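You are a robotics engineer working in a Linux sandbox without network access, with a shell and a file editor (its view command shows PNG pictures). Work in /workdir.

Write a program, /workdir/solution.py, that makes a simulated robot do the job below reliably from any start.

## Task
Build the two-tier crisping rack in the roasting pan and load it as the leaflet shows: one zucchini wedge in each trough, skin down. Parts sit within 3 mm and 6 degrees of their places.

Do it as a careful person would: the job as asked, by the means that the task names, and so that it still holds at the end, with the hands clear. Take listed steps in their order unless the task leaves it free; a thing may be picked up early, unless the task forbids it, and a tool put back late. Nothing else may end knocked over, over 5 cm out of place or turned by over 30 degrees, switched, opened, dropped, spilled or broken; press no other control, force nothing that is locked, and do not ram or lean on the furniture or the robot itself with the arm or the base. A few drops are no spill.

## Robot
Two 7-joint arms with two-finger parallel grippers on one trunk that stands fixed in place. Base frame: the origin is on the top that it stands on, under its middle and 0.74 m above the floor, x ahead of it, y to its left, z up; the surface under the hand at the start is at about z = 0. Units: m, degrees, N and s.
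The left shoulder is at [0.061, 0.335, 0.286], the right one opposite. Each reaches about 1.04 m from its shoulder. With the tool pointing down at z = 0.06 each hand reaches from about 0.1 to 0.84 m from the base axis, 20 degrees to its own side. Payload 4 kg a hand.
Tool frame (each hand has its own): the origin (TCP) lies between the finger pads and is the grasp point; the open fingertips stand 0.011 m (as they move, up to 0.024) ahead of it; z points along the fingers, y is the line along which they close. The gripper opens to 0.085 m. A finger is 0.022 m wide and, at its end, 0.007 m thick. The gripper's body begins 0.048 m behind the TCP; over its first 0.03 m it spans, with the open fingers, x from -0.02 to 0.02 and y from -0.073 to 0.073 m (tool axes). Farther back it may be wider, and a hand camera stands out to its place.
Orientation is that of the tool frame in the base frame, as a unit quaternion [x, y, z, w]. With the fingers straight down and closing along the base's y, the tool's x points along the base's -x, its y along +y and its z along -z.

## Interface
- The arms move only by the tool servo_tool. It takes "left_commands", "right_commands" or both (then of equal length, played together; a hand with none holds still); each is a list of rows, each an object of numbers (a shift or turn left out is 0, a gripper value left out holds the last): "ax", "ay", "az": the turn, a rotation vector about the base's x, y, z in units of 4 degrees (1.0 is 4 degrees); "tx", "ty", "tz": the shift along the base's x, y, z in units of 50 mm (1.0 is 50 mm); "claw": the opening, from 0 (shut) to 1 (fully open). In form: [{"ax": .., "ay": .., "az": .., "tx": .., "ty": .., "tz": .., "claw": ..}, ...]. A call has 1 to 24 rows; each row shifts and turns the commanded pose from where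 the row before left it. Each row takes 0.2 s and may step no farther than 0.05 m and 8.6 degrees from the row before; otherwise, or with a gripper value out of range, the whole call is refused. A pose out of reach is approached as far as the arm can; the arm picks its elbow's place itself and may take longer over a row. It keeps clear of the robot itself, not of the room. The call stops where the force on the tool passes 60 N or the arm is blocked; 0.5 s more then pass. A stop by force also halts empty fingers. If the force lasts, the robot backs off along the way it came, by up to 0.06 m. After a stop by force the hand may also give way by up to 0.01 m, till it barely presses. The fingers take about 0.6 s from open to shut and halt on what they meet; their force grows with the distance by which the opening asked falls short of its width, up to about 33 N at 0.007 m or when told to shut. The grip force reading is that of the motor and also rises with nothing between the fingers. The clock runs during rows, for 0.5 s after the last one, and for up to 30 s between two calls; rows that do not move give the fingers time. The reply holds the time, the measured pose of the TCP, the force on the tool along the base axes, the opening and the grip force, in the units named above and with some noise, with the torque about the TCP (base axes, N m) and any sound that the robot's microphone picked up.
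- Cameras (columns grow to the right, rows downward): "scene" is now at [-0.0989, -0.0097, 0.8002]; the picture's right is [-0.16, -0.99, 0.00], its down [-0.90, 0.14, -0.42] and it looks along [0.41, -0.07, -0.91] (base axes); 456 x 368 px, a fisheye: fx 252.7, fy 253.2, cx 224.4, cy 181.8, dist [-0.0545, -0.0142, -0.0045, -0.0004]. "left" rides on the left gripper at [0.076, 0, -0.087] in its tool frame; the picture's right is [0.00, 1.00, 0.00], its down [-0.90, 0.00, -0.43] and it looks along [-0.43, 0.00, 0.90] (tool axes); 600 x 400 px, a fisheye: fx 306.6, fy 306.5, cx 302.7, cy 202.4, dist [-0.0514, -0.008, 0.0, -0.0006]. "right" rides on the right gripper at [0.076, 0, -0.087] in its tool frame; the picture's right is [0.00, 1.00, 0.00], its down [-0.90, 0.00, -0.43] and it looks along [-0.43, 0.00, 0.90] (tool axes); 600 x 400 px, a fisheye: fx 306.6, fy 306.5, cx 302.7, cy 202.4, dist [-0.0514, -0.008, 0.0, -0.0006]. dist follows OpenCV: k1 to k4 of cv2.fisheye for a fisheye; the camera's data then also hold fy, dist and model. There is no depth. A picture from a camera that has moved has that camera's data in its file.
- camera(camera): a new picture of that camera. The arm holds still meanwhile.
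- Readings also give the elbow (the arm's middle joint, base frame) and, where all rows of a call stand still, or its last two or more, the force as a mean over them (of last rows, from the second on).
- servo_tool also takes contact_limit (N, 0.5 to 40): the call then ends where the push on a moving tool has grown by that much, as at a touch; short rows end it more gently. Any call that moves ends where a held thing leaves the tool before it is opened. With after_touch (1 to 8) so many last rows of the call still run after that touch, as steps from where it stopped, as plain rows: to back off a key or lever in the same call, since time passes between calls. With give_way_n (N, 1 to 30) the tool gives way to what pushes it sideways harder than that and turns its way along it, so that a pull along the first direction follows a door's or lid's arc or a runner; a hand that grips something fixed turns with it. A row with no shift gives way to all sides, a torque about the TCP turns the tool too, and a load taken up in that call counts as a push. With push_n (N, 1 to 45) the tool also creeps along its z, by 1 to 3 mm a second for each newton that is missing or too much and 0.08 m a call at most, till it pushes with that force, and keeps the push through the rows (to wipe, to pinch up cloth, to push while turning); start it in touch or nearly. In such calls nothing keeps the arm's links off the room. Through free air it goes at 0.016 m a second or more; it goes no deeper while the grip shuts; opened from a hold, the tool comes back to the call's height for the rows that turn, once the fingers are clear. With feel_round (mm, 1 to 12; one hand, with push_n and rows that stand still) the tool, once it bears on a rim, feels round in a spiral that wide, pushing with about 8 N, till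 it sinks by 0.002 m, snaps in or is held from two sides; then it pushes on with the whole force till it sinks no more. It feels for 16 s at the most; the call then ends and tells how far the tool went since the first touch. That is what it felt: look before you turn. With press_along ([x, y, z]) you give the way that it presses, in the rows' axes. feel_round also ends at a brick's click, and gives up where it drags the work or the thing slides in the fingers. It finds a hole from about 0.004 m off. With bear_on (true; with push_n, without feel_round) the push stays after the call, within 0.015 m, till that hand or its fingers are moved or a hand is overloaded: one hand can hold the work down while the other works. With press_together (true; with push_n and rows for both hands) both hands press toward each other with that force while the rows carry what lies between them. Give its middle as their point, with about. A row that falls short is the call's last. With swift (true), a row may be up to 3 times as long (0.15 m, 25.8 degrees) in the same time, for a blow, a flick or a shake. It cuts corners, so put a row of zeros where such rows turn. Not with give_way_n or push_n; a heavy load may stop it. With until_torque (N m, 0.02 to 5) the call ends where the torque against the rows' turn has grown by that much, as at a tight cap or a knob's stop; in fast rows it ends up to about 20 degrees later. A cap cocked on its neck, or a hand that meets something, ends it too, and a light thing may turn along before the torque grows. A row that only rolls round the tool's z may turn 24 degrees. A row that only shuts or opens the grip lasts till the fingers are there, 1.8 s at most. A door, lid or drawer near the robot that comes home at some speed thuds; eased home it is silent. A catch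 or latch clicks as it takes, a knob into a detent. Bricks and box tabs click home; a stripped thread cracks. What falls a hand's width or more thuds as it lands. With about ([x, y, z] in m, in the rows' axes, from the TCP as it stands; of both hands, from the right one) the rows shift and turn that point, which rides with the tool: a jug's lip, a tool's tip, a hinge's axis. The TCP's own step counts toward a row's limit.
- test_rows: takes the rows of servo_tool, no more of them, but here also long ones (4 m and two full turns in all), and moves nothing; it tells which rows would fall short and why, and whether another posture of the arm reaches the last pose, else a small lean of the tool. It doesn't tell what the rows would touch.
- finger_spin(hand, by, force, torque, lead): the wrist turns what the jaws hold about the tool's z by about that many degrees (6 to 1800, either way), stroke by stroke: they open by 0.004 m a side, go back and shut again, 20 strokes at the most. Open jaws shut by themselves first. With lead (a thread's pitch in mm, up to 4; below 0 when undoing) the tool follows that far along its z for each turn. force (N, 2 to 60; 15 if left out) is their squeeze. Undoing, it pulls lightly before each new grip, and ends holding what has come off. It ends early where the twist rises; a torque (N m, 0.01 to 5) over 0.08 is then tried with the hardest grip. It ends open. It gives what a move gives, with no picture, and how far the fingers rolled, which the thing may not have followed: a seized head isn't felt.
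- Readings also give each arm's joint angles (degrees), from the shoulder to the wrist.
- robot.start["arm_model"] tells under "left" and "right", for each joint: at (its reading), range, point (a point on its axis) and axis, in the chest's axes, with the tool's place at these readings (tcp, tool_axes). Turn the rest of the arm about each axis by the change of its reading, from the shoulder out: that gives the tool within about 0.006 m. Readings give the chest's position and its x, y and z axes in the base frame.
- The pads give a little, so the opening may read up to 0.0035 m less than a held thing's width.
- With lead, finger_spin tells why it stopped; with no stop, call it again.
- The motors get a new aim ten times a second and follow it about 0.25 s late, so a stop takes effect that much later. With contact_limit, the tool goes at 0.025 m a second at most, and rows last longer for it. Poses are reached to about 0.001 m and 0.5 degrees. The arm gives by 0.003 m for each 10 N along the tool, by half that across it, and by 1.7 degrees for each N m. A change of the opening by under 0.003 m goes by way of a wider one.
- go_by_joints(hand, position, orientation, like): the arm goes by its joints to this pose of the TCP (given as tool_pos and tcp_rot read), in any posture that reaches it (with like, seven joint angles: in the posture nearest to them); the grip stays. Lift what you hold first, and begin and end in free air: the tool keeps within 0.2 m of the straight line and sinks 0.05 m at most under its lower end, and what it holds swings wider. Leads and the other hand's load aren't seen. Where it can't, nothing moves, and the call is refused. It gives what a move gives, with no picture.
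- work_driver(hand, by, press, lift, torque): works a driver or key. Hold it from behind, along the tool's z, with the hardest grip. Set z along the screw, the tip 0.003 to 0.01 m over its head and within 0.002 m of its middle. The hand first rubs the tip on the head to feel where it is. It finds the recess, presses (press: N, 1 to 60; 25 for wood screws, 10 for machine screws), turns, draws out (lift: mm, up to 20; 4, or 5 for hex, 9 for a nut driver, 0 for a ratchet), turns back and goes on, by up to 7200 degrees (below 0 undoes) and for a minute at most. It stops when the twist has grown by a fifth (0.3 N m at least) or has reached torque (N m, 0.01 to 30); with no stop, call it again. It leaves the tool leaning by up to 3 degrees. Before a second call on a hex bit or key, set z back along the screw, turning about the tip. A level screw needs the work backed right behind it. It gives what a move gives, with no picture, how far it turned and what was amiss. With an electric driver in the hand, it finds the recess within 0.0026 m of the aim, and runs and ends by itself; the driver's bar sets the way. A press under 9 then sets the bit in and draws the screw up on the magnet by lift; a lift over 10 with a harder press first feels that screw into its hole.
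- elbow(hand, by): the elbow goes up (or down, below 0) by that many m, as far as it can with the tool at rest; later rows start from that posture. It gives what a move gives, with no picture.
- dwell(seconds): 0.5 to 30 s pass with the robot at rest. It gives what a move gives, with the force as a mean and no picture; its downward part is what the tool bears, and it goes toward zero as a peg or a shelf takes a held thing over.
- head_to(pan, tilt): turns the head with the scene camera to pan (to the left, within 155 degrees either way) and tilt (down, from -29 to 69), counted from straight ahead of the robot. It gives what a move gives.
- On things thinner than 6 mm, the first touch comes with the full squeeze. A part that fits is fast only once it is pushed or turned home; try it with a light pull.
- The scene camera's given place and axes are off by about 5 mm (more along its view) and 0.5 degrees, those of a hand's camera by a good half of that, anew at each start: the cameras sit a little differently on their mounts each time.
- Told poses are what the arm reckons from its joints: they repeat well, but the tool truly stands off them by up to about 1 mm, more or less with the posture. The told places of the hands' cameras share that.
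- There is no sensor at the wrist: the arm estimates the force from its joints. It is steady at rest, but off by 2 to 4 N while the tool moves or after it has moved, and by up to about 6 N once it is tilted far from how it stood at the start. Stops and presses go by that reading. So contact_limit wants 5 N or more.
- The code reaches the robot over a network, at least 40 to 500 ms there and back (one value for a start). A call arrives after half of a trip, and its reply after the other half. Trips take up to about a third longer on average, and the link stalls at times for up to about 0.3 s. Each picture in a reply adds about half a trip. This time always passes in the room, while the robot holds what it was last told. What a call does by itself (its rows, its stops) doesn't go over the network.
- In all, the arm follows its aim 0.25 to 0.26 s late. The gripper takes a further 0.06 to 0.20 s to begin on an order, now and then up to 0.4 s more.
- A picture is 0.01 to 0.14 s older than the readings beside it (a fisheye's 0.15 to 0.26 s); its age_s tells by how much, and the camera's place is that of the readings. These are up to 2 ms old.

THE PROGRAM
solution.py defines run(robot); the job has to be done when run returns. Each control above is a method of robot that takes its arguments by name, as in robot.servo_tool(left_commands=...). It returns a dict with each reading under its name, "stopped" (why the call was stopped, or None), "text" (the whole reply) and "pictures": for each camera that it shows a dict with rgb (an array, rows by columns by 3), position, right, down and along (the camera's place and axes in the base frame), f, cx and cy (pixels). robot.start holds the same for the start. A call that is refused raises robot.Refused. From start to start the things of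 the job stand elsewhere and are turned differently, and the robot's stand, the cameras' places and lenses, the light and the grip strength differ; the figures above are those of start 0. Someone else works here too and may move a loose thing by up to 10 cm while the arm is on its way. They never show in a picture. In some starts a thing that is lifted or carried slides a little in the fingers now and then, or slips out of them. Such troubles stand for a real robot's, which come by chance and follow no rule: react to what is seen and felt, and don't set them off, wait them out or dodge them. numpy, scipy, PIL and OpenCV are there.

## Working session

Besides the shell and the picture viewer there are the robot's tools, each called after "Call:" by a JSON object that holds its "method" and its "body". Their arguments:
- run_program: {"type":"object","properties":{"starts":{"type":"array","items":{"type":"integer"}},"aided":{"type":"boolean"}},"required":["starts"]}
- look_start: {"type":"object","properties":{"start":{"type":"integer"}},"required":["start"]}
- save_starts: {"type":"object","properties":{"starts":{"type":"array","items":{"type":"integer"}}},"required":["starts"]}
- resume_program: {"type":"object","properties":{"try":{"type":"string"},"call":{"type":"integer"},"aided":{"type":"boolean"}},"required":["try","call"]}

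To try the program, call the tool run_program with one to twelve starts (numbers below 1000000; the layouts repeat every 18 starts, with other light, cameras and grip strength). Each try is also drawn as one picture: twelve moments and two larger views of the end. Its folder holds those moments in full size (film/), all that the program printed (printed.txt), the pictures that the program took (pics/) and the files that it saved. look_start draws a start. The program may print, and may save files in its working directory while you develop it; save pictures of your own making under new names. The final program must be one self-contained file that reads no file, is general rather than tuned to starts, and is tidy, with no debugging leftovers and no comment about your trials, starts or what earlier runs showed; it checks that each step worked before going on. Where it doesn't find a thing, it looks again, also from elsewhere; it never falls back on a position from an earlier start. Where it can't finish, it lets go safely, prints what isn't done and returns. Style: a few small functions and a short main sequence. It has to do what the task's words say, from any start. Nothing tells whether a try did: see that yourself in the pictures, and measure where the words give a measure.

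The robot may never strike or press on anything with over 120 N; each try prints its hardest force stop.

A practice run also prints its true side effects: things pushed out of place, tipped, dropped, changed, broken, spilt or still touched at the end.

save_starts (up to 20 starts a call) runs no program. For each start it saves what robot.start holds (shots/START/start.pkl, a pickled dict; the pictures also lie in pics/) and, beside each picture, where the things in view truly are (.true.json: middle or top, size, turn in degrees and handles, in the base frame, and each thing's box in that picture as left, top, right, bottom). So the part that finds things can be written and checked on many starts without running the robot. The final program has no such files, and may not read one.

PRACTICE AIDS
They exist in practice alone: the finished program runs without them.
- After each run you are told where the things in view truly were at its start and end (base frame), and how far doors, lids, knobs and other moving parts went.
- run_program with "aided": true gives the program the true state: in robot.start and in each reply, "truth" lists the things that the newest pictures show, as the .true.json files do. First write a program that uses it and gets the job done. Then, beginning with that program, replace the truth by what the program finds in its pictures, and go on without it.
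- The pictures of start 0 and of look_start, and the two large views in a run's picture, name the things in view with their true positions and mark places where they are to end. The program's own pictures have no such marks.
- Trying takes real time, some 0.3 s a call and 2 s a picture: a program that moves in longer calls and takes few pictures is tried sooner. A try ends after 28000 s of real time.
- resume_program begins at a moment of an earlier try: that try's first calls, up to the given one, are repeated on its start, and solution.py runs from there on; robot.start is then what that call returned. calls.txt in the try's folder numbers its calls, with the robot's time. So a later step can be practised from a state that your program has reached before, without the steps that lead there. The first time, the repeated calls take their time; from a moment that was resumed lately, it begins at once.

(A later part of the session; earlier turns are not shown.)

```bash
cd /workdir && cat src/h_cell.py src/g_plan.py
```

```text
# ---------------------------------------------------------------- what is known of the mat

KEY_POINTS = {"tray": np.c_[SOCKETS, np.zeros(4)], "post": np.zeros((1, 3)), "wedge": np.outer(WEDGE_RADIUS / 2, Z)}
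LEAST_SHARE = {"tray": 0.33, "post": 0.2, "wedge": 0.4, "fallen wedge": 0.3, "roasting pan": 0.3, "platter": 0.3}


class Seat:
    """The place of one part, given in the frame of the part in another seat; the part comes in rolled by roll."""

    def __init__(self, model, name, base=None, offset=np.eye(4), roll=0):
        self.model, self.name, self.base, self.offset, self.roll = model, name, base, offset, roll
        self.part = None

    @property
    def pose(self):
        return self.base.part.pose @ self.offset if self.base else self.offset

    @property
    def ideal(self):
        """The place in the pan if all parts under it sit exactly."""
        return self.base.ideal @ self.offset if self.base else self.part.pose

    def tool(self, grasp):
        """The tool's pose for setting down a part held with this grasp; fingertips stay just above a trough's flanks."""
        T = self.pose @ pose(rot(X, self.roll)) @ grasp
        if self.model is WEDGE and self.base:
            return shift(z=max(0, self.pose[2, 3] + TROUGH_DEPTH - lowest(moved(T, finger_balls(0.031))))) @ T
        return T

    def above(self, T, height):
        """A pose moved back along the way in."""
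        return shift(*rot(self.pose[:3, 0], self.roll) @ Z * height) @ T

    def error(self, part=None):
        """A part's pose in the frame of its ideal place, which is turned the same way round."""
        return min((S @ inv(self.ideal) @ (part or self.part).pose for S in symmetries(self.model)), key=lambda T: -T.trace())

    def misfit(self, part=None):
        """How far a part is off, as a share of the 3 mm and 6 degrees allowed."""
        off, points = self.error(part), KEY_POINTS[self.model.name]
        x, y, z = abs(apply(off, points) - points).T
        return max(*np.hypot(x, y) / 0.003, *z / 0.006, (tilt_of(off) if self.model is POST else angle_between(np.eye(4), off)) / 6)

    def take(self, part, T):
        part.put(T, self.base and self.base.part)
        self.part = part


def rack_stages(pan):
    """The seats in the order of the leaflet; wedges beside a tray's handle come in leaning away from it."""
    lower = Seat(TRAY, "lower tray", pan, shift(z=PAN_FLOOR))
    upper = Seat(TRAY, "upper tray", lower, shift(z=TRAY_HEIGHT + POST_BODY))
    posts = [Seat(POST, "post", lower, shift(x, y, TRAY_HEIGHT + POST_BODY / 2)) for x, y in SOCKETS]
    below, above = ([Seat(WEDGE, f"wedge on the {tray.name}", tray, shift(0, y, TROUGH_FLOOR), -5 * np.sign(y) * (abs(y) < 0.05))
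                     for y in TROUGHS] for tray in (lower, upper))
    return [[lower], below, posts, [upper], above]


class Cell:
    def __init__(self, robot):
        self.arms = [Arm(robot, hand) for hand in SIDE]
        robot.head_to(pan=0, tilt=68)
        self.right_edge, self.left_edge = find_mat(robot.camera(camera="scene")["pictures"]["scene"])
        root = Seat(PAN, "roasting pan")
        self.pan = root.part = Thing(PAN, np.eye(4))
        self.stages = rack_stages(root)
        self.seats = sum(self.stages, [])
        self.things, self.platter, self.cloth, self.bare = [], None, None, None
        self.failed_picks, self.doubts, self.tours = [], [], 0
        self.inspector, self.gauge, self.cloth_dragged = None, None, np.zeros(2)

    def parking(self, arm):
        return pointing_down((0.27, np.clip(0.06 + 0.66 * SIDE[arm.hand], self.right_edge + 0.17, self.left_edge), 0.33), 0)

    def park(self, but=None):
        for arm in sorted(self.arms, key=lambda arm: -SIDE[arm.hand] * arm.pose[1, 3]):
            if arm is not but and not np.allclose(arm.pose, self.parking(arm), atol=0.02):
                arm.rise()
                arm.go(self.parking(arm))

    def others(self, but):
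        return np.vstack([thing.balls() for thing in self.things if thing not in but])

    def obstacles(self, arm, but):
        other, = [other for other in self.arms if other is not arm]
        parked = body_balls(other.hand, self.parking(other)) + (0, 0, 0, 0.012)
        return np.vstack([MAST, arm_base(other.hand), parked, self.others(but)])

    def loose(self):
        return [thing for thing in self.things if thing.model.name in GRIPS and not thing.base]

    def failures(self, tool):
        return sum(apart(tool, failed) < 0.012 and angle_between(tool, failed) < 25 for failed in self.failed_picks)

    def over_pan(self, part):
        return (abs(apply(inv(self.pan.pose), part.balls()[:, :3])[:, :2]) < (0.068, 0.137)).all(1).any()

    def height(self, balls):
        """How far these balls are above the mat or the platter's floor."""
        on_platter = (abs(apply(inv(self.platter.pose), balls[:, :3])[:, :2]) < (0.124, 0.112)).all(1)
        return (balls[:, 2] - balls[:, 3] - PLATTER_FLOOR * on_platter).min()

    def next_seats(self):
        """The empty seats of the first stage that isn't complete."""
        return next(filter(None, ([seat for seat in stage if not seat.part] for stage in self.stages)), [])

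    def top_seats(self):
        """The topmost tray's seat and the filled seats on it."""
        trays = [seat for seat in self.seats if seat.model is TRAY and seat.part][-1:]
        return trays + [seat for seat in self.seats if seat.part and seat.base in trays]

    def vacate(self, seat):
        for above in self.seats:
            if above.base is seat and above.part:
                self.vacate(above)
        seat.part.put(seat.part.pose, None)
        seat.part = None

    def bare_spots(self, part):
        """Seats on the bare mat with room for this part, nearest first."""
        roomy = self.bare[self.bare[:, 2] > 0.025, :2]
        others = self.others([part])
        ways = resting([0], 30) if part.model is not POST else [shift(z=0.037)] + resting([POST_RADIUS], 30, 180, pose(rot(Y, 90)))
        spots = (shift(*xy) @ way for xy in sorted(roomy[::13], key=lambda xy: np.hypot(*(xy - part.pose[:2, 3]))) for way in ways)
        return (Seat(part.model, "spare spot", None, T) for T in spots for balls in [moved(T, part.model.balls)]
                if cdist(balls[:, :2], roomy).min(1).max() < 0.008 and clearance(balls, others) > 0.025)

    def update(self, thing, views, freedom=None, last=1):
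        """Fits a thing to these views, with its load and what is held masked; tells whether they show it."""
        model, held = thing.model, thing.base in self.arms
        covers = [other for other in self.things if other is not thing and other.base and
                  (other.base in self.arms or thing in (other.base, other.base.base))]
        views = [(view.without_cloth() if model is WEDGE else view).without(covers) for view in views]
        if model is POST and held:
            T, thing.share = find_slide(views, thing.pose)
        else:
            guesses = [thing.pose] + [levelled(thing.pose)] * (model is WEDGE and not thing.base and bool(abs(thing.pose[2, 1]) > 0.1))
            T, share = max((refine(views, HELD_WEDGE if model is WEDGE and held else model, guess, freedom or model.freedom,
                                   2 if model is PAN else last) for guess in guesses), key=lambda found: found[1])
            thing.share = share - (chance(views[-1:], T) if model is POST else 0)
        if thing.share > LEAST_SHARE[model.name]:
            thing.put(T, thing.base)
        return thing.share > LEAST_SHARE[model.name]

    def tour(self):
        """Views of the whole mat from both hand cameras, from other places than the last time."""
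        views, ys = [], np.linspace(self.right_edge + 0.2, self.left_edge - 0.2, 8 + self.tours % 3)
        self.tours += 1
        for arm in self.arms:
            self.park(but=arm)
            s = SIDE[arm.hand]
            own = sorted(ys[s * ys > -0.05], key=lambda y: -s * y)
            spots = [(0.26, y, 0.25) for y in own] + [(0.43, y - s * 0.07, 0.25) for y in own[::-1]]
            views += arm.tour([pointing_down(spot, -90 * s) for spot in spots])
        return views

    def find_pan(self, views, area):
        if not (self.things and self.update(self.pan, nearest(views, self.pan.pose)[::-1])):
            pan, = find(views, PAN, area, resting([0], 3), 1)
            if pan.share < LEAST_SHARE[PAN.name]:
                raise Trouble("the roasting pan was not found")
            self.pan.put(min((pan.pose @ S for S in symmetries(PAN)), key=partial(angle_between, self.pan.pose)), None)

    def identify(self, views):
        """Finds the pan and all loose things anew; seated parts stay with the pan."""
        area = [(0.03, self.right_edge + 0.02), (0.6, self.left_edge - 0.02)]
        self.find_pan(views, area)
        self.platter, = find(views, PLATTER, area, resting([0], 3), 1)
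        leaflet, = find(views, LEAFLET, area, resting([0], 3, 90), 1)
        self.things = [self.pan, self.platter, leaflet] + [seat.part for seat in self.seats if seat.part]
        for model in (TRAY, WEDGE, POST):
            missing = sum(seat.model is model and not seat.part for seat in self.seats)
            found = find_parts(views, model, area) if missing else []
            for part in found:
                part.share = merit(views, part) - 0.1 * sum(apart(part.pose, T) < 0.015 for T in self.doubts)
            for part in sorted(found, key=lambda part: -part.share):
                x, y, _ = apply(inv(leaflet.pose), part.pose[:3, 3])
                printed = x > -0.005 and abs(y) < 0.23
                if missing and not printed and part.share > LEAST_SHARE[model.name] and not part.overlaps(self.things):
                    self.things.append(part)
                    missing -= 1
        self.cloth, self.bare = find_cloth(views, area), patches(views, area, "blue", MAT_BLUE)
        self.things.append(self.cloth)
        for part in self.loose():
            if part.model is WEDGE:
                part.local = max((part.pose @ S for S in symmetries(WEDGE)), key=partial(in_cloth, views))
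                part.in_cloth = in_cloth(views, part.pose)

    def survey(self):
        """Looks over the whole mat; a part that lies close to an empty seat counts as seated."""
        self.identify(self.tour())
        for seat, part in product(self.seats, self.loose()):
            if seat.base.part and not seat.part and part.model is seat.model and seat.misfit(part) < 3.5:
                seat.take(part, seat.pose if seat.model is POST else part.pose)


# ---------------------------------------------------------------- choosing hand, part and grip

Grip = namedtuple("Grip", "width opening squeeze release hover")
Move = namedtuple("Move", "cost arm part turned grasp seat placed")
Shove = namedtuple("Shove", "cost arm part grip grasp way")
Draw = namedtuple("Draw", "cost arm part grasp helper pin")
Handover = namedtuple("Handover", "cost arm part grasp helper shown taken")

GRIPS = {"tray": Grip(0.012, 0.022, 0, 0.018, 0.05),
         "post": Grip(0.019, 0.028, 0, 0.027, 0.07),
         "wedge": Grip(0.031, 0.036, 0.0262, 0.033, 0.055),
         "fallen wedge": Grip(0.0245, 0.036, 0.02, 0.036, 0.055)}
RIDGE_GRIP = Grip(0.021, 0.027, 0.019, 0.027, 0.055)
LOOSE_GRIP = Grip(0.016, 0.016, 0.016, 0.016, 0.055)
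NO_MOVE = Move(np.inf, *[None] * 6)
PIN_OPENING = 0.042
HANDOVER = np.array([0.38, 0, 0.27])
PULL = (shift(-0.012, 0, 0.013), shift(-0.055, 0, 0.027), shift(-0.09, 0, 0.06))
TOUCHES_CLOTH, STUCK_IN_CLOTH = 0.3, 0.48


def cheapest(options):
    return min(options, key=lambda option: option[0])


def symmetries(model):
    """The turns that leave a part as it is."""
    if model is POST:
        return [pose(rot(X, flip) @ rot(Z, yaw)) for flip in (0, 180) for yaw in range(0, 360, 30)]
    return [pose(rot(Z, yaw)) for yaw in (0, 180)]


def tips_at(point, width, lean, deeper):
    """The tool pose whose fingertips reach this much deeper than the point."""
    return pointing_down(point, 0, lean) @ shift(z=deeper - fingertip(width))


def down_to(depth, lean):
    """How deep leaning fingertips go for their lower corners to reach this depth."""
    return (depth - 0.01 * abs(np.sin(np.radians(lean)))) / np.cos(np.radians(lean))


def grasps(model):
    """Tool poses in the part's frame, each with a cost for being less than ideal."""
    width = GRIPS[model.name].width
    if model is TRAY:
        return [(tips_at((0, 0, 0.036), width, lean, 0.012), (lean / 25) ** 2) for lean in (0, -10, 10, -20, 20)]
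    if model is FALLEN:
        return [(inv(ON_SIDE) @ pose(rot(X, -15), (x, 0.002, 0.006)) @ S @ tips_at(0 * Z, width, lean, down_to(0, lean)),
                 (x / 0.03) ** 2 + (lean / 12) ** 2)
                for x in (-0.028, -0.014, 0.014, 0.028) for S in symmetries(model) for lean in range(-24, 25, 12)]
    if model is WEDGE:
        return [(tips_at((x, 0, 0), width, lean, down_to(0, lean)), (x / 0.04) ** 2 + (x / 0.035) ** 4 + (lean / 14) ** 2)
                for x in np.arange(-0.04, 0.041, 0.01) for lean in range(-35, 36, 7)]
    return ([(tips_at((0, 0, 0.003), width, lean, 0.015), (lean / 45) ** 2) for lean in (0, -15, 15, -30, 30)] +
            [(tips_at((0, 0, 0), width, s * (90 - lean), down_to(0.0075, lean)), 1.5) for s in SIGNS for lean in (45, 32, 0)])


def astride(z, opening):
    """Tool poses that bring the fingertips to this height on either side of a wedge's middle."""
    return [S @ tips_at((0, 0, z), opening, lean, down_to(0, lean)) for S in symmetries(WEDGE) for lean in range(-30, 31, 10)]


def levelled(T):
    """The pose rolled about its x axis till its y axis is level."""
    across = unit(np.cross(Z, T[:3, 0]))
    return pose(np.c_[T[:3, 0], across, np.cross(T[:3, 0], across)], T[:3, 3])


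def squared(cell, part):
    """A part's pose as it rests: not sunk into the ground, and a post upright or with its y axis level."""
    sunk = -0.001 - cell.height(part.balls())
    if part.model is FALLEN:
        return shift(z=sunk * (sunk > -0.005)) @ levelled(part.pose @ inv(ON_SIDE)) @ ON_SIDE
    T = shift(z=max(0, sunk)) @ part.pose
    if part.model is POST:
        return upright(T[:3, 3], 0) if tilt_of(T) < 30 else levelled(T @ pose(rot(Y, -90))) @ pose(rot(Y, 90))
    return T


def footprint(wedge):
    return upright(wedge.pose[:3, 3] * [1, 1, 0], yaw_of(wedge.pose))


def level_way(start, x, y, z, yaw):
    """The way in a part's own frame for a shift and turn that are counted as if it lay level."""
    level = upright(start[:3, 3], yaw_of(start))
    return inv(start) @ level @ upright((x, y, z), yaw) @ inv(level) @ start


def effort(cell, arm, tool, opening, obstacles, slack=0.0):
    """A cost for bringing the tool down to this pose, infinite where it can't be done."""
    if tool[2, 2] > -0.45:
        return np.inf
    q = solve_arm(arm.hand, tool)
    margin = min(joint_margin(q), joint_margin(solve_arm(arm.hand, shift(z=0.06) @ tool))) + 700 * slack
    if margin < 0:
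        return np.inf
    fingers, hand = moved(tool, finger_balls(opening)), moved(tool, hand_balls(opening))
    links = arm_at(arm.hand, q)[1]
    body = np.r_[hand, links]
    finger_gap = clearance(fingers, obstacles, 0.1) + slack
    body_gap = slack + min(clearance(body, obstacles, 0.1), clearance(hand, np.r_[arm_base(arm.hand), links[:7]]),
                           lowest(hand) - 0.02, (body[:, 1] - body[:, 3]).min() - cell.right_edge - 0.01)
    if finger_gap < -0.001 or body_gap < 0.001 or cell.height(fingers) + slack < -0.003:
        return np.inf
    return (3 * np.exp(-finger_gap / 0.002) + 3 * np.exp(-body_gap / 0.008) + 2 * np.exp(-margin / 5) +
            0.3 * (q[5] / 160) ** 2 + 0.3 * (tilt_of(tool) / 45) ** 2)


def best_pick(cell, arm, part, grasp, obstacles, like):
    """The cost and the part's turned pose for the easiest way to take it with this grasp."""
    options = [(np.inf, None)]
    for T in (squared(cell, part) @ S for S in symmetries(part.model)):
        tool = T @ grasp
        change = 0 if like is None else angle_between(like, tool)
        if change < 35:
            cost = effort(cell, arm, tool, GRIPS[part.model.name].opening, obstacles, 0 if like is None else 0.001)
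            options.append((cost + 2 * cell.failures(tool) + change / 30, T))
    return cheapest(options)


def best_place(cell, arm, seats, grasp, obstacles, slack=0.0):
    """The cost, the seat and the part's turn for the easiest way to set it down with this grasp."""
    model = seats[0].model
    return cheapest((effort(cell, arm, seat.tool(S @ grasp), GRIPS[model.name].release, obstacles, slack) + 0.01 * k, seat, S)
                    for k, seat in enumerate(seats) for S in symmetries(model))


def plan(cell, arms, parts, seats, like=None):
    """The easiest move of one of these parts to one of these seats; with like, the tool is turned about like that."""
    best = NO_MOVE
    for arm in arms:
        round_seats = cell.obstacles(arm, parts if len(parts) == 1 else [])
        round_parts = [cell.obstacles(arm, [part]) for part in parts]
        for grasp, penalty in sorted(grasps(seats[0].model), key=lambda option: option[1]):
            if penalty < best.cost:
                place_cost, seat, placed = best_place(cell, arm, seats, grasp, round_seats)
                for part, obstacles in zip(parts, round_parts):
                    if penalty + place_cost < best.cost:
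                        pick_cost, turned = best_pick(cell, arm, part, grasp, obstacles, like)
                        if penalty + place_cost + pick_cost < best.cost:
                            best = Move(penalty + place_cost + pick_cost, arm, part, turned, grasp, seat, placed)
    return best


def plan_detour(cell, part, seats):
    """A move to a bare spot of the mat; with seats, to one from which the part can then be brought there."""
    for spot in islice(cell.bare_spots(part), 60):
        move = plan(cell, cell.arms, [part], [spot])
        if move.arm and (not seats or plan(cell, cell.arms, [Thing(part.model, spot.pose)], seats).cost < 6):
            return move
    return NO_MOVE


def spare_place(cell, arm, part, grasp):
    """A pose on the bare mat in which this arm can lay a wedge down and in which it is easy to take again."""
    obstacles = {other: cell.obstacles(other, [part]) for other in cell.arms}
    plain, _ = min(grasps(WEDGE), key=lambda option: option[1])
    options = ((cost + min(best_place(cell, other, [spot], plain, obstacles[other])[0] for other in cell.arms), spot.pose @ S)
               for spot in cell.bare_spots(part) for cost, _, S in [best_place(cell, arm, [spot], grasp, obstacles[arm])]
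               if cost < np.inf)
    cost, place = cheapest([(np.inf, None), *islice(options, 30)])
    if cost == np.inf:
        raise Trouble("there is no room to lay the wedge down")
    return place


def plan_shove(cell, part, grip, tools, way, soft=()):
    """The easiest way to slide a part where it lies; the tool poses and the way are in the part's frame."""
    start = squared(cell, part)
    return cheapest(Shove(sum(effort(cell, arm, T @ tool, grip.opening, obstacles) for T in (start, start @ way)) / 4,
                          arm, part, grip, tool, way)
                    for arm in cell.arms for obstacles in [cell.obstacles(arm, [part, *soft])] for tool in tools)


def plan_freeing(cell, part, seats):
    """The best small sideways shove of a hemmed-in wedge, with the cost of then taking it included."""
    start, options = squared(cell, part), [NO_MOVE]
    others = cell.others([part])
    least = min(clearance(moved(start, WEDGE.balls), others), 0.002) - 0.0005
    for y, yaw in product((-0.03, -0.019, -0.012, -0.006, 0.006, 0.012, 0.019, 0.03), (0, -12, 12)):
        way = level_way(start, 0, y, 0, yaw)
        if all(clearance(moved(T, WEDGE.balls), others) > least for T in steps(start, start @ way, 0.005)):
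            shove = plan_shove(cell, part, LOOSE_GRIP, astride(0.014, LOOSE_GRIP.width), way)
            with part.supposed(levelled(start @ way)):
                then = plan(cell, cell.arms, [part], seats[:1])
            options.append(shove._replace(cost=1 + part.shoves + shove.cost + 20 * abs(y) + abs(yaw) / 25 + then.cost))
    return cheapest(options)


def pulls(cell, part, places, leans):
    """Tool poses for pinching a stuck wedge near its free end, in the frame of its footprint."""
    options = []
    for x, lean, S in product(places, leans, symmetries(WEDGE)):
        under = apply(part.pose, x * X)
        z = under[2] - min(0.005, cell.height(np.array([(*under, 0)])))
        options.append(tips_at((x, 0, z), 0.031, lean, down_to(0, lean)) @ S)
    return options


def plan_drawing(cell, part):
    """The easiest way for one hand to pull a stuck wedge out while the other, astride it, holds the cloth down."""
    def feasible(arm, tools, opening, ways=()):
        obstacles = cell.obstacles(arm, [part, cell.cloth])
        return [(cost, T, body_balls(arm.hand, start @ T, opening))
                for T in tools for cost in [effort(cell, arm, start @ T, opening, obstacles)] if cost < np.inf and
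                all(clearance(body_balls(arm.hand, start @ way @ T, opening), obstacles, 0.1) > 0.004 for way in ways)]

    start, options = footprint(part), [NO_MOVE]
    grips = pulls(cell, part, (-0.033, -0.028, -0.023), range(-20, -61, -8))
    pins = [tips_at((0.03, 0, 0.004), PIN_OPENING, lean, 0) @ S for lean in (0, 8, 16, 24) for S in symmetries(WEDGE)]
    for arm, helper in permutations(cell.arms):
        pulling = feasible(arm, grips, GRIPS["wedge"].opening, PULL)
        pinning = feasible(helper, pins, PIN_OPENING) if pulling else []
        for (pull_cost, grasp, puller), (pin_cost, pin, pinner) in product(pulling, pinning):
            gap = clearance(pinner, puller, 0.03)
            if gap > 0.008:
                options.append(Draw(pull_cost + pin_cost + 0.01 / gap + (tilt_of(pin) / 20) ** 2, arm, part, grasp, helper, pin))
    return cheapest(options)


def plan_towing(cell, part):
    """The best short tow of a stuck wedge, cloth and all, to where it can be drawn out even if it springs back a little."""
    def drawing_cost(x, y, yaw):
        with part.supposed(footprint(part) @ upright((x, y, PLATTER_RIM - 0.002), yaw)):
            free = clearance(part.balls(), cell.others([part, cell.cloth, cell.platter])) > 0.005
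            return plan_drawing(cell, part).cost if free else np.inf

    start, best = squared(cell, part), NO_MOVE
    tools = [inv(start) @ footprint(part) @ tool for tool in pulls(cell, part, (-0.025, -0.018), (-10, 0, 10))]
    for x, y, yaw in product(np.arange(0, 0.13, 0.015), (0, -0.015, 0.015, -0.03, 0.03), range(-45, 46, 15)):
        way = level_way(start, -x, y, max(PLATTER_RIM + 0.007 - start[2, 3], 0), yaw)
        cost = 100 * np.hypot(x, y) + abs(yaw) / 25
        for back in (0.008, 0):
            cost += drawing_cost(back - x, y, yaw) / 2 if cost < best.cost else np.inf
        if cost < best.cost:
            tow = plan_shove(cell, part, GRIPS["wedge"], tools, way, [cell.cloth])
            best = cheapest([best, tow._replace(cost=tow.cost + cost)])
    return best


def plan_righting(cell, part):
    """The easiest way for one hand to lift a fallen wedge and hold it out, ridge first, to the other."""
    options = [NO_MOVE]
    for arm, helper in permutations(cell.arms):
        facing, obstacles = upright(0 * Z, 90 - 90 * SIDE[arm.hand]), cell.obstacles(arm, [part])
        shown = shift(*HANDOVER) @ facing @ pose(rot(X, 69))
        for grasp, penalty in grasps(FALLEN):
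            tool = squared(cell, part) @ grasp
            if joint_margin(solve_arm(arm.hand, shown @ grasp)) > 5:
                cost = penalty + effort(cell, arm, tool, GRIPS[FALLEN.name].opening, obstacles) + 2 * cell.failures(tool)
                taken = shift(-0.015 * np.sign(apply(grasp, 0.023 * Z)[0])) @ facing @ tips_at(0 * Z, 0.031, 0, 0.001)
                options.append(Handover(cost, arm, part, grasp, helper, shown, taken))
    return cheapest(options)


def plan_clearing(cell, seats):
    """A move that takes the topmost stray part out of the pan, straight to its seat if it is the one needed."""
    strays = sorted(filter(cell.over_pan, cell.loose()), key=lambda part: -part.pose[2, 3])
    for part in strays:
        if part.model is FALLEN:
            return plan_righting(cell, part)
        move = plan(cell, cell.arms, [part], seats) if strays == [part] and part.model is seats[0].model else NO_MOVE
        move = move if move.arm else plan_detour(cell, part, None)
        if move.arm:
            return move
    return NO_MOVE


def plan_taking(cell, parts, seats):
    """A move of one of these parts to a seat, else a shove or a detour that prepares one."""
    step = plan(cell, cell.arms, parts, seats)
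    if seats[0].model is WEDGE and step.cost > 4.5:
        step = cheapest([step] + [plan_freeing(cell, part, seats) for part in parts])
    return step if step.cost < np.inf else cheapest([step] + [plan_detour(cell, part, seats) for part in parts])


def next_steps(cell, seats):
    """Steps toward filling these seats, in order of preference.

    Strays in the pan go first. A wedge in cloth goes last, but one that is stuck is freed before the posts are in the way."""
    model = seats[0].model
    parts = [part for part in cell.loose() if part.model is model]
    yield plan_clearing(cell, seats)
    if model is POST and len(seats) == len(SOCKETS):
        yield from (way(cell, part) for part in cell.loose() if part.in_cloth > STUCK_IN_CLOTH for way in (plan_drawing, plan_towing))
    yield plan_taking(cell, [part for part in parts if part.in_cloth < TOUCHES_CLOTH], seats)
    yield from (plan_righting(cell, part) for part in cell.loose() if part.model is FALLEN and model is WEDGE)
    for part in parts:
        if part.in_cloth >= TOUCHES_CLOTH:
            yield plan_drawing(cell, part)
            yield plan_towing(cell, part) if part.in_cloth > STUCK_IN_CLOTH else plan_taking(cell, [part], seats)


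def plan_next(cell, seats):
    for step in next_steps(cell, seats):
        if step.cost < np.inf:
            return step
    raise Trouble(f"no {seats[0].model.name} can be taken")


def plan_correction(cell, seat):
    """A shove that brings a seated tray or wedge to its place; the fingers centre a wedge as they close on its ridge."""
    way = inv(seat.error())
    x, y, z = way[:3, 3]
    if seat.model is TRAY and abs(z) < 0.003:
        tools = [S @ grasps(TRAY)[0][0] for S in symmetries(TRAY)]
        return plan_shove(cell, seat.part, GRIPS["tray"], tools, upright((x, y, 0), yaw_of(way)))
    if seat.model is WEDGE:
        return plan_shove(cell, seat.part, RIDGE_GRIP, [shift(-x) @ way @ T for T in astride(0.009, RIDGE_GRIP.width)], shift(x))
    return NO_MOVE
```

Call:
{"method": "run_program", "body": {"starts": [63,61,69,65], "aided": true}}

```text
start 63: the program ran to its end; ended at 1494 s after 917 calls; force stops 0; side effects: none; picture: runs/050_start63/film.png
truly, at the start (base frame, m): roasting pan middle [0.336, -0.032, 0.012], turned -87.0 degrees; trough tray middle [0.28, -0.35, 0.036], turned -90.0 degrees; zucchini wedge middle [0.259, 0.32, 0.028], turned -131.0 degrees; zucchini wedge middle [0.143, 0.238, 0.015], turned 169.0 degrees; zucchini wedge middle [0.318, 0.199, 0.028], turned 43.0 degrees; zucchini wedge middle [0.114, 0.062, 0.015], turned -1.0 degrees; trough tray middle [0.418, -0.35, 0.036], turned -90.0 degrees; zucchini wedge middle [0.269, 0.436, 0.017], turned 17.0 degrees; zucchini wedge middle [0.492, 0.318, 0.022], turned -67.0 degrees; zucchini wedge middle [0.472, 0.208, 0.015], turned 6.0 degrees; zucchini wedge middle [0.408, 0.432, 0.015], turned -134.0 degrees; rack post middle [0.485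, -0.133, 0.037], turned -10.0 degrees; rack post middle [0.477, -0.171, 0.037], turned 9.0 degrees; rack post middle [0.141, -0.185, 0.037], turned 64.0 degrees; rack post middle [0.208, -0.17, 0.037], turned 151.0 degrees; grater base middle [0.57, -0.37, 0.019], turned -90.0 degrees
truly, at the end (base frame, m): roasting pan middle [0.336, -0.032, 0.012], turned -87.0 degrees; trough tray middle [0.336, -0.032, 0.09], turned 93.0 degrees; zucchini wedge middle [0.331, 0.055, 0.088], turned 93.0 degrees; zucchini wedge middle [0.336, -0.068, 0.026], turned -87.0 degrees; trough tray middle [0.335, -0.032, 0.028], turned -87.0 degrees; zucchini wedge middle [0.34, -0.12, 0.088], turned 94.0 degrees; zucchini wedge middle [0.34, -0.119, 0.026], turned -87.0 degrees; zucchini wedge middle [0.337, -0.069, 0.088], turned -87.0 degrees; zucchini wedge middle [0.333, 0.005, 0.088], turned 93.0 degrees; rack post middle [0.39, -0.149, 0.043], turned 8.0 degrees; rack post middle [0.295, -0.155, 0.043], turned 64.0 degrees; red napkin middle [0.298, -0.618, 0.02], its own corners [[0.263, -0.562, 0.001], [0.216, -0.631, 0.003], [0.271, -0.699, 0.016], [0.41, -0.534, 0.024]], 24% lying open; carrier cover middle [0.375, 0.83, 0.053], turned -90.0 degrees; orange t-shirt middle [0.281, 0.526, 0.024], its own corners (two of the hem, then the upper outer ends) [[0.363, 0.541, 0.002], [0.29, 0.533, 0.001], [0.226, 0.635, 0.001], [0.339, 0.459, 0.001]], the middle of its top edge [0.184, 0.545, 0.004], 22% lying open; white pot lid middle [0.16, 0.81, 0.006], turned -90.0 degrees; rack board middle [0.33, -0.35, 0.013], turned -90.0 degrees
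Setback: the wedge is not where it was.
Setback: the left hand did not get there: stopped in row 2 (left hand): the held thing left the tool; the commanded pose is now the measured one.
Setback: the right hand did not get there: stopped in row 24 (right hand): the held thing left the tool; the commanded pose is now the measured one.
The rack is built and loaded.

start 61: the program ran to its end; ended at 992 s after 608 calls; force stops 0; side effects: none; picture: runs/050_start61/film.png
truly, at the start (base frame, m): roasting pan middle [0.294, 0.073, 0.012], turned -87.0 degrees; trough tray middle [0.28, -0.25, 0.036], turned -90.0 degrees; zucchini wedge middle [0.372, 0.515, 0.015], turned 98.0 degrees; zucchini wedge middle [0.117, 0.22, 0.015], turned -155.0 degrees; zucchini wedge middle [0.387, 0.396, 0.02], turned -176.0 degrees; zucchini wedge middle [0.223, 0.299, 0.028], turned 131.0 degrees; trough tray middle [0.418, -0.25, 0.036], turned -90.0 degrees; zucchini wedge middle [0.16, 0.415, 0.015], turned 10.0 degrees; zucchini wedge middle [0.26, 0.542, 0.023], turned -167.0 degrees; zucchini wedge middle [0.467, 0.268, 0.015], turned 179.0 degrees; zucchini wedge middle [0.458, 0.141, 0.015], turned 172.0 degrees; rack post middle [0.186, -0.411, 0.037], turned 113.0 degrees; rack post middle [0.144, -0.347, 0.037], turned -144.0 degrees; rack post middle [0.183, -0.104, 0.037], turned 147.0 degrees; rack post middle [0.109, -0.053, 0.037], turned -173.0 degrees; leaflet middle [0.61, 0.075, 0.133], turned -90.0 degrees
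truly, at the end (base frame, m): roasting pan middle [0.294, 0.073, 0.012], turned -87.0 degrees; trough tray middle [0.28, -0.25, 0.036], turned -90.0 degrees; zucchini wedge middle [0.373, 0.527, 0.015], turned 99.0 degrees; zucchini wedge middle [0.294, 0.036, 0.026], turned -87.0 degrees; zucchini wedge middle [0.386, 0.396, 0.02], turned -176.0 degrees; zucchini wedge middle [0.297, -0.015, 0.026], turned 92.0 degrees; trough tray middle [0.293, 0.073, 0.028], turned -87.0 degrees; zucchini wedge middle [0.16, 0.415, 0.015], turned 10.0 degrees; zucchini wedge middle [0.259, 0.542, 0.023], turned -167.0 degrees; zucchini wedge middle [0.476, 0.263, 0.015], turned -169.0 degrees; zucchini wedge middle [0.289, 0.161, 0.026], turned 93.0 degrees; rack post middle [0.186, -0.411, 0.037], turned 113.0 degrees; rack post middle [0.144, -0.347, 0.037], turned -144.0 degrees; rack post middle [0.183, -0.104, 0.037], turned 147.0 degrees; rack post middle [0.109, -0.053, 0.037], turned -173.0 degrees; orange t-shirt middle [0.282, 0.636, 0.032], its own corners (two of the hem, then the upper outer ends) [[0.361, 0.64, 0.001], [0.289, 0.632, 0.001], [0.232, 0.734, 0.001], [0.338, 0.559, 0.001]], the middle of its top edge [0.198, 0.658, 0.006], 21% lying open
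Setback: the right hand did not get there: stopped in row 6 (right hand): the held thing left the tool; the commanded pose is now the measured one.
Setback: the left hand did not get there: stopped in row 7 (left hand): the held thing left the tool; the commanded pose is now the measured one.
Setback: the left hand did not get there: stopped in row 6 (left hand): the held thing left the tool; the commanded pose is now the measured one.
Setback: the left hand did not get there: stopped in row 7 (left hand): the held thing left the tool; the commanded pose is now the measured one.
Setback: the left hand did not get there: stopped in row 6 (left hand): the held thing left the tool; the commanded pose is now the measured one.
Not done: wedge on the lower tray missing; post missing; post missing; post missing; post missing; upper tray missing; wedge on the upper tray missing; wedge on the upper tray missing; wedge on the upper tray missing; wedge on the upper tray missing.

start 69: the program ran to its end; ended at 1795 s after 1084 calls; force stops 0; side effects: none; picture: runs/050_start69/film.png
truly, at the start (base frame, m): roasting pan middle [0.306, -0.23, 0.012], turned -89.0 degrees; trough tray middle [0.28, -0.55, 0.036], turned -90.0 degrees; zucchini wedge middle [0.133, 0.007, 0.022], turned -95.0 degrees; zucchini wedge middle [0.324, 0.224, 0.015], turned -105.0 degrees; zucchini wedge middle [0.456, -0.136, 0.015], turned 174.0 degrees; zucchini wedge middle [0.252, 0.002, 0.028], turned -95.0 degrees; trough tray middle [0.418, -0.55, 0.036], turned -90.0 degrees; zucchini wedge middle [0.502, 0.048, 0.015], turned 46.0 degrees; zucchini wedge middle [0.383, 0.06, 0.021], turned -1.0 degrees; zucchini wedge middle [0.205, 0.166, 0.029],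 turned 92.0 degrees; zucchini wedge middle [0.179, 0.083, 0.029], turned 67.0 degrees; rack post middle [0.106, -0.124, 0.037], turned -150.0 degrees; rack post middle [0.103, -0.673, 0.037], turned 66.0 degrees; rack post middle [0.435, -0.375, 0.037], turned 39.0 degrees; rack post middle [0.164, -0.326, 0.037], turned 67.0 degrees; leaflet middle [0.61, -0.225, 0.133], turned -90.0 degrees
truly, at the end (base frame, m): roasting pan middle [0.306, -0.23, 0.012], turned -89.0 degrees; trough tray middle [0.306, -0.229, 0.09], turned -89.0 degrees; zucchini wedge middle [0.303, -0.194, 0.088], turned -89.0 degrees; zucchini wedge middle [0.305, -0.317, 0.026], turned -89.0 degrees; trough tray middle [0.306, -0.229, 0.028], turned -89.0 degrees; zucchini wedge middle [0.306, -0.265, 0.088], turned -89.0 degrees; zucchini wedge middle [0.306, -0.316, 0.088], turned -89.0 degrees; zucchini wedge middle [0.305, -0.142, 0.088], turned -90.0 degrees; rack post middle [0.257, -0.109, 0.043], turned -150.0 degrees; rack post middle [0.353, -0.108, 0.043], turned -143.0 degrees; rack post middle [0.355, -0.348, 0.043], turned 40.0 degrees; rack post middle [0.259, -0.349, 0.043], turned 98.0 degrees; orange t-shirt middle [0.282, 0.336, 0.032], its own corners (two of the hem, then the upper outer ends) [[0.361, 0.34, 0.001], [0.289, 0.332, 0.001], [0.233, 0.434, 0.001], [0.336, 0.258, 0.001]], the middle of its top edge [0.198, 0.359, 0.005], 21% lying open; rack board middle [0.33, -0.55, 0.013], turned -90.0 degrees; carrier cover middle [0.375, 0.63, 0.053], turned -90.0 degrees; horseradish pot middle [0.24, 0.61, 0.021], turned -90.0 degrees
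Setback: the wedge slipped in the fingers.
Setback: the wedge slipped in the fingers.
Setback: the wedge is not where it was.
Setback: the right hand did not get there: stopped in row 3 (right hand): the held thing left the tool; the commanded pose is now the measured one.
The rack is built and loaded.

start 65: the program ran to its end; ended at 1446 s after 943 calls; force stops 0; side effects: kid tee was pushed out of place; picture: runs/050_start65/film.png
truly, at the start (base frame, m): roasting pan middle [0.321, 0.224, 0.012], turned -83.0 degrees; trough tray middle [0.28, -0.1, 0.036], turned -90.0 degrees; zucchini wedge middle [0.154, 0.561, 0.015], turned -179.0 degrees; zucchini wedge middle [0.25, 0.687, 0.023], turned -40.0 degrees; zucchini wedge middle [0.131, 0.441, 0.015], turned -179.0 degrees; zucchini wedge middle [0.482, 0.565, 0.015], turned -179.0 degrees; trough tray middle [0.418, -0.1, 0.036], turned -90.0 degrees; zucchini wedge middle [0.384, 0.605, 0.028], turned -89.0 degrees; zucchini wedge middle [0.383, 0.549, 0.028], turned -94.0 degrees; zucchini wedge middle [0.378, 0.5, 0.028], turned -87.0 degrees; zucchini wedge middle [0.229, 0.507, 0.028], turned -158.0 degrees; rack post middle [0.096, -0.209, 0.037], turned -124.0 degrees; rack post middle [0.099, 0.181, 0.037], turned 39.0 degrees; rack post middle [0.122, -0.075, 0.037], turned 104.0 degrees; rack post middle [0.139, 0.074, 0.037], turned 155.0 degrees; rack board middle [0.33, -0.1, 0.013], turned -90.0 degrees
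truly, at the end (base frame, m): roasting pan middle [0.321, 0.224, 0.012], turned -83.0 degrees; trough tray middle [0.321, 0.224, 0.09], turned -82.0 degrees; zucchini wedge middle [0.317, 0.259, 0.088], turned -82.0 degrees; zucchini wedge middle [0.325, 0.187, 0.088], turned 98.0 degrees; zucchini wedge middle [0.331, 0.136, 0.088], turned 97.0 degrees; trough tray middle [0.321, 0.224, 0.028], turned -82.0 degrees; zucchini wedge middle [0.333, 0.137, 0.026], turned -83.0 degrees; zucchini wedge middle [0.326, 0.189, 0.026], turned -82.0 degrees; zucchini wedge middle [0.309, 0.311, 0.088], turned 97.0 degrees; rack post middle [0.258, 0.337, 0.043], turned -115.0 degrees; rack post middle [0.289, 0.099, 0.043], turned 108.0 degrees; rack post middle [0.353, 0.349, 0.043], turned -91.0 degrees; rack post middle [0.385, 0.111, 0.043], turned 148.0 degrees; orange t-shirt middle [0.242, 0.742, 0.026], its own corners (two of the hem, then the upper outer ends) [[0.36, 0.779, 0.002], [0.288, 0.783, 0.002], [0.217, 0.863, 0.001], [0.251, 0.653, 0.001]], the middle of its top edge [0.163, 0.776, 0.006], 26% lying open; red napkin middle [0.297, -0.368, 0.02], its own corners [[0.263, -0.312, 0.001], [0.216, -0.381, 0.003], [0.271, -0.449, 0.016], [0.409, -0.284, 0.024]], 24% lying open; draining platter middle [0.321, 0.525, 0.008], turned -90.0 degrees
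Setback: no wedge can be taken.
Setback: there is no room to take the wedge.
Setback: there is no room to take the wedge.
The rack is built and loaded.
```

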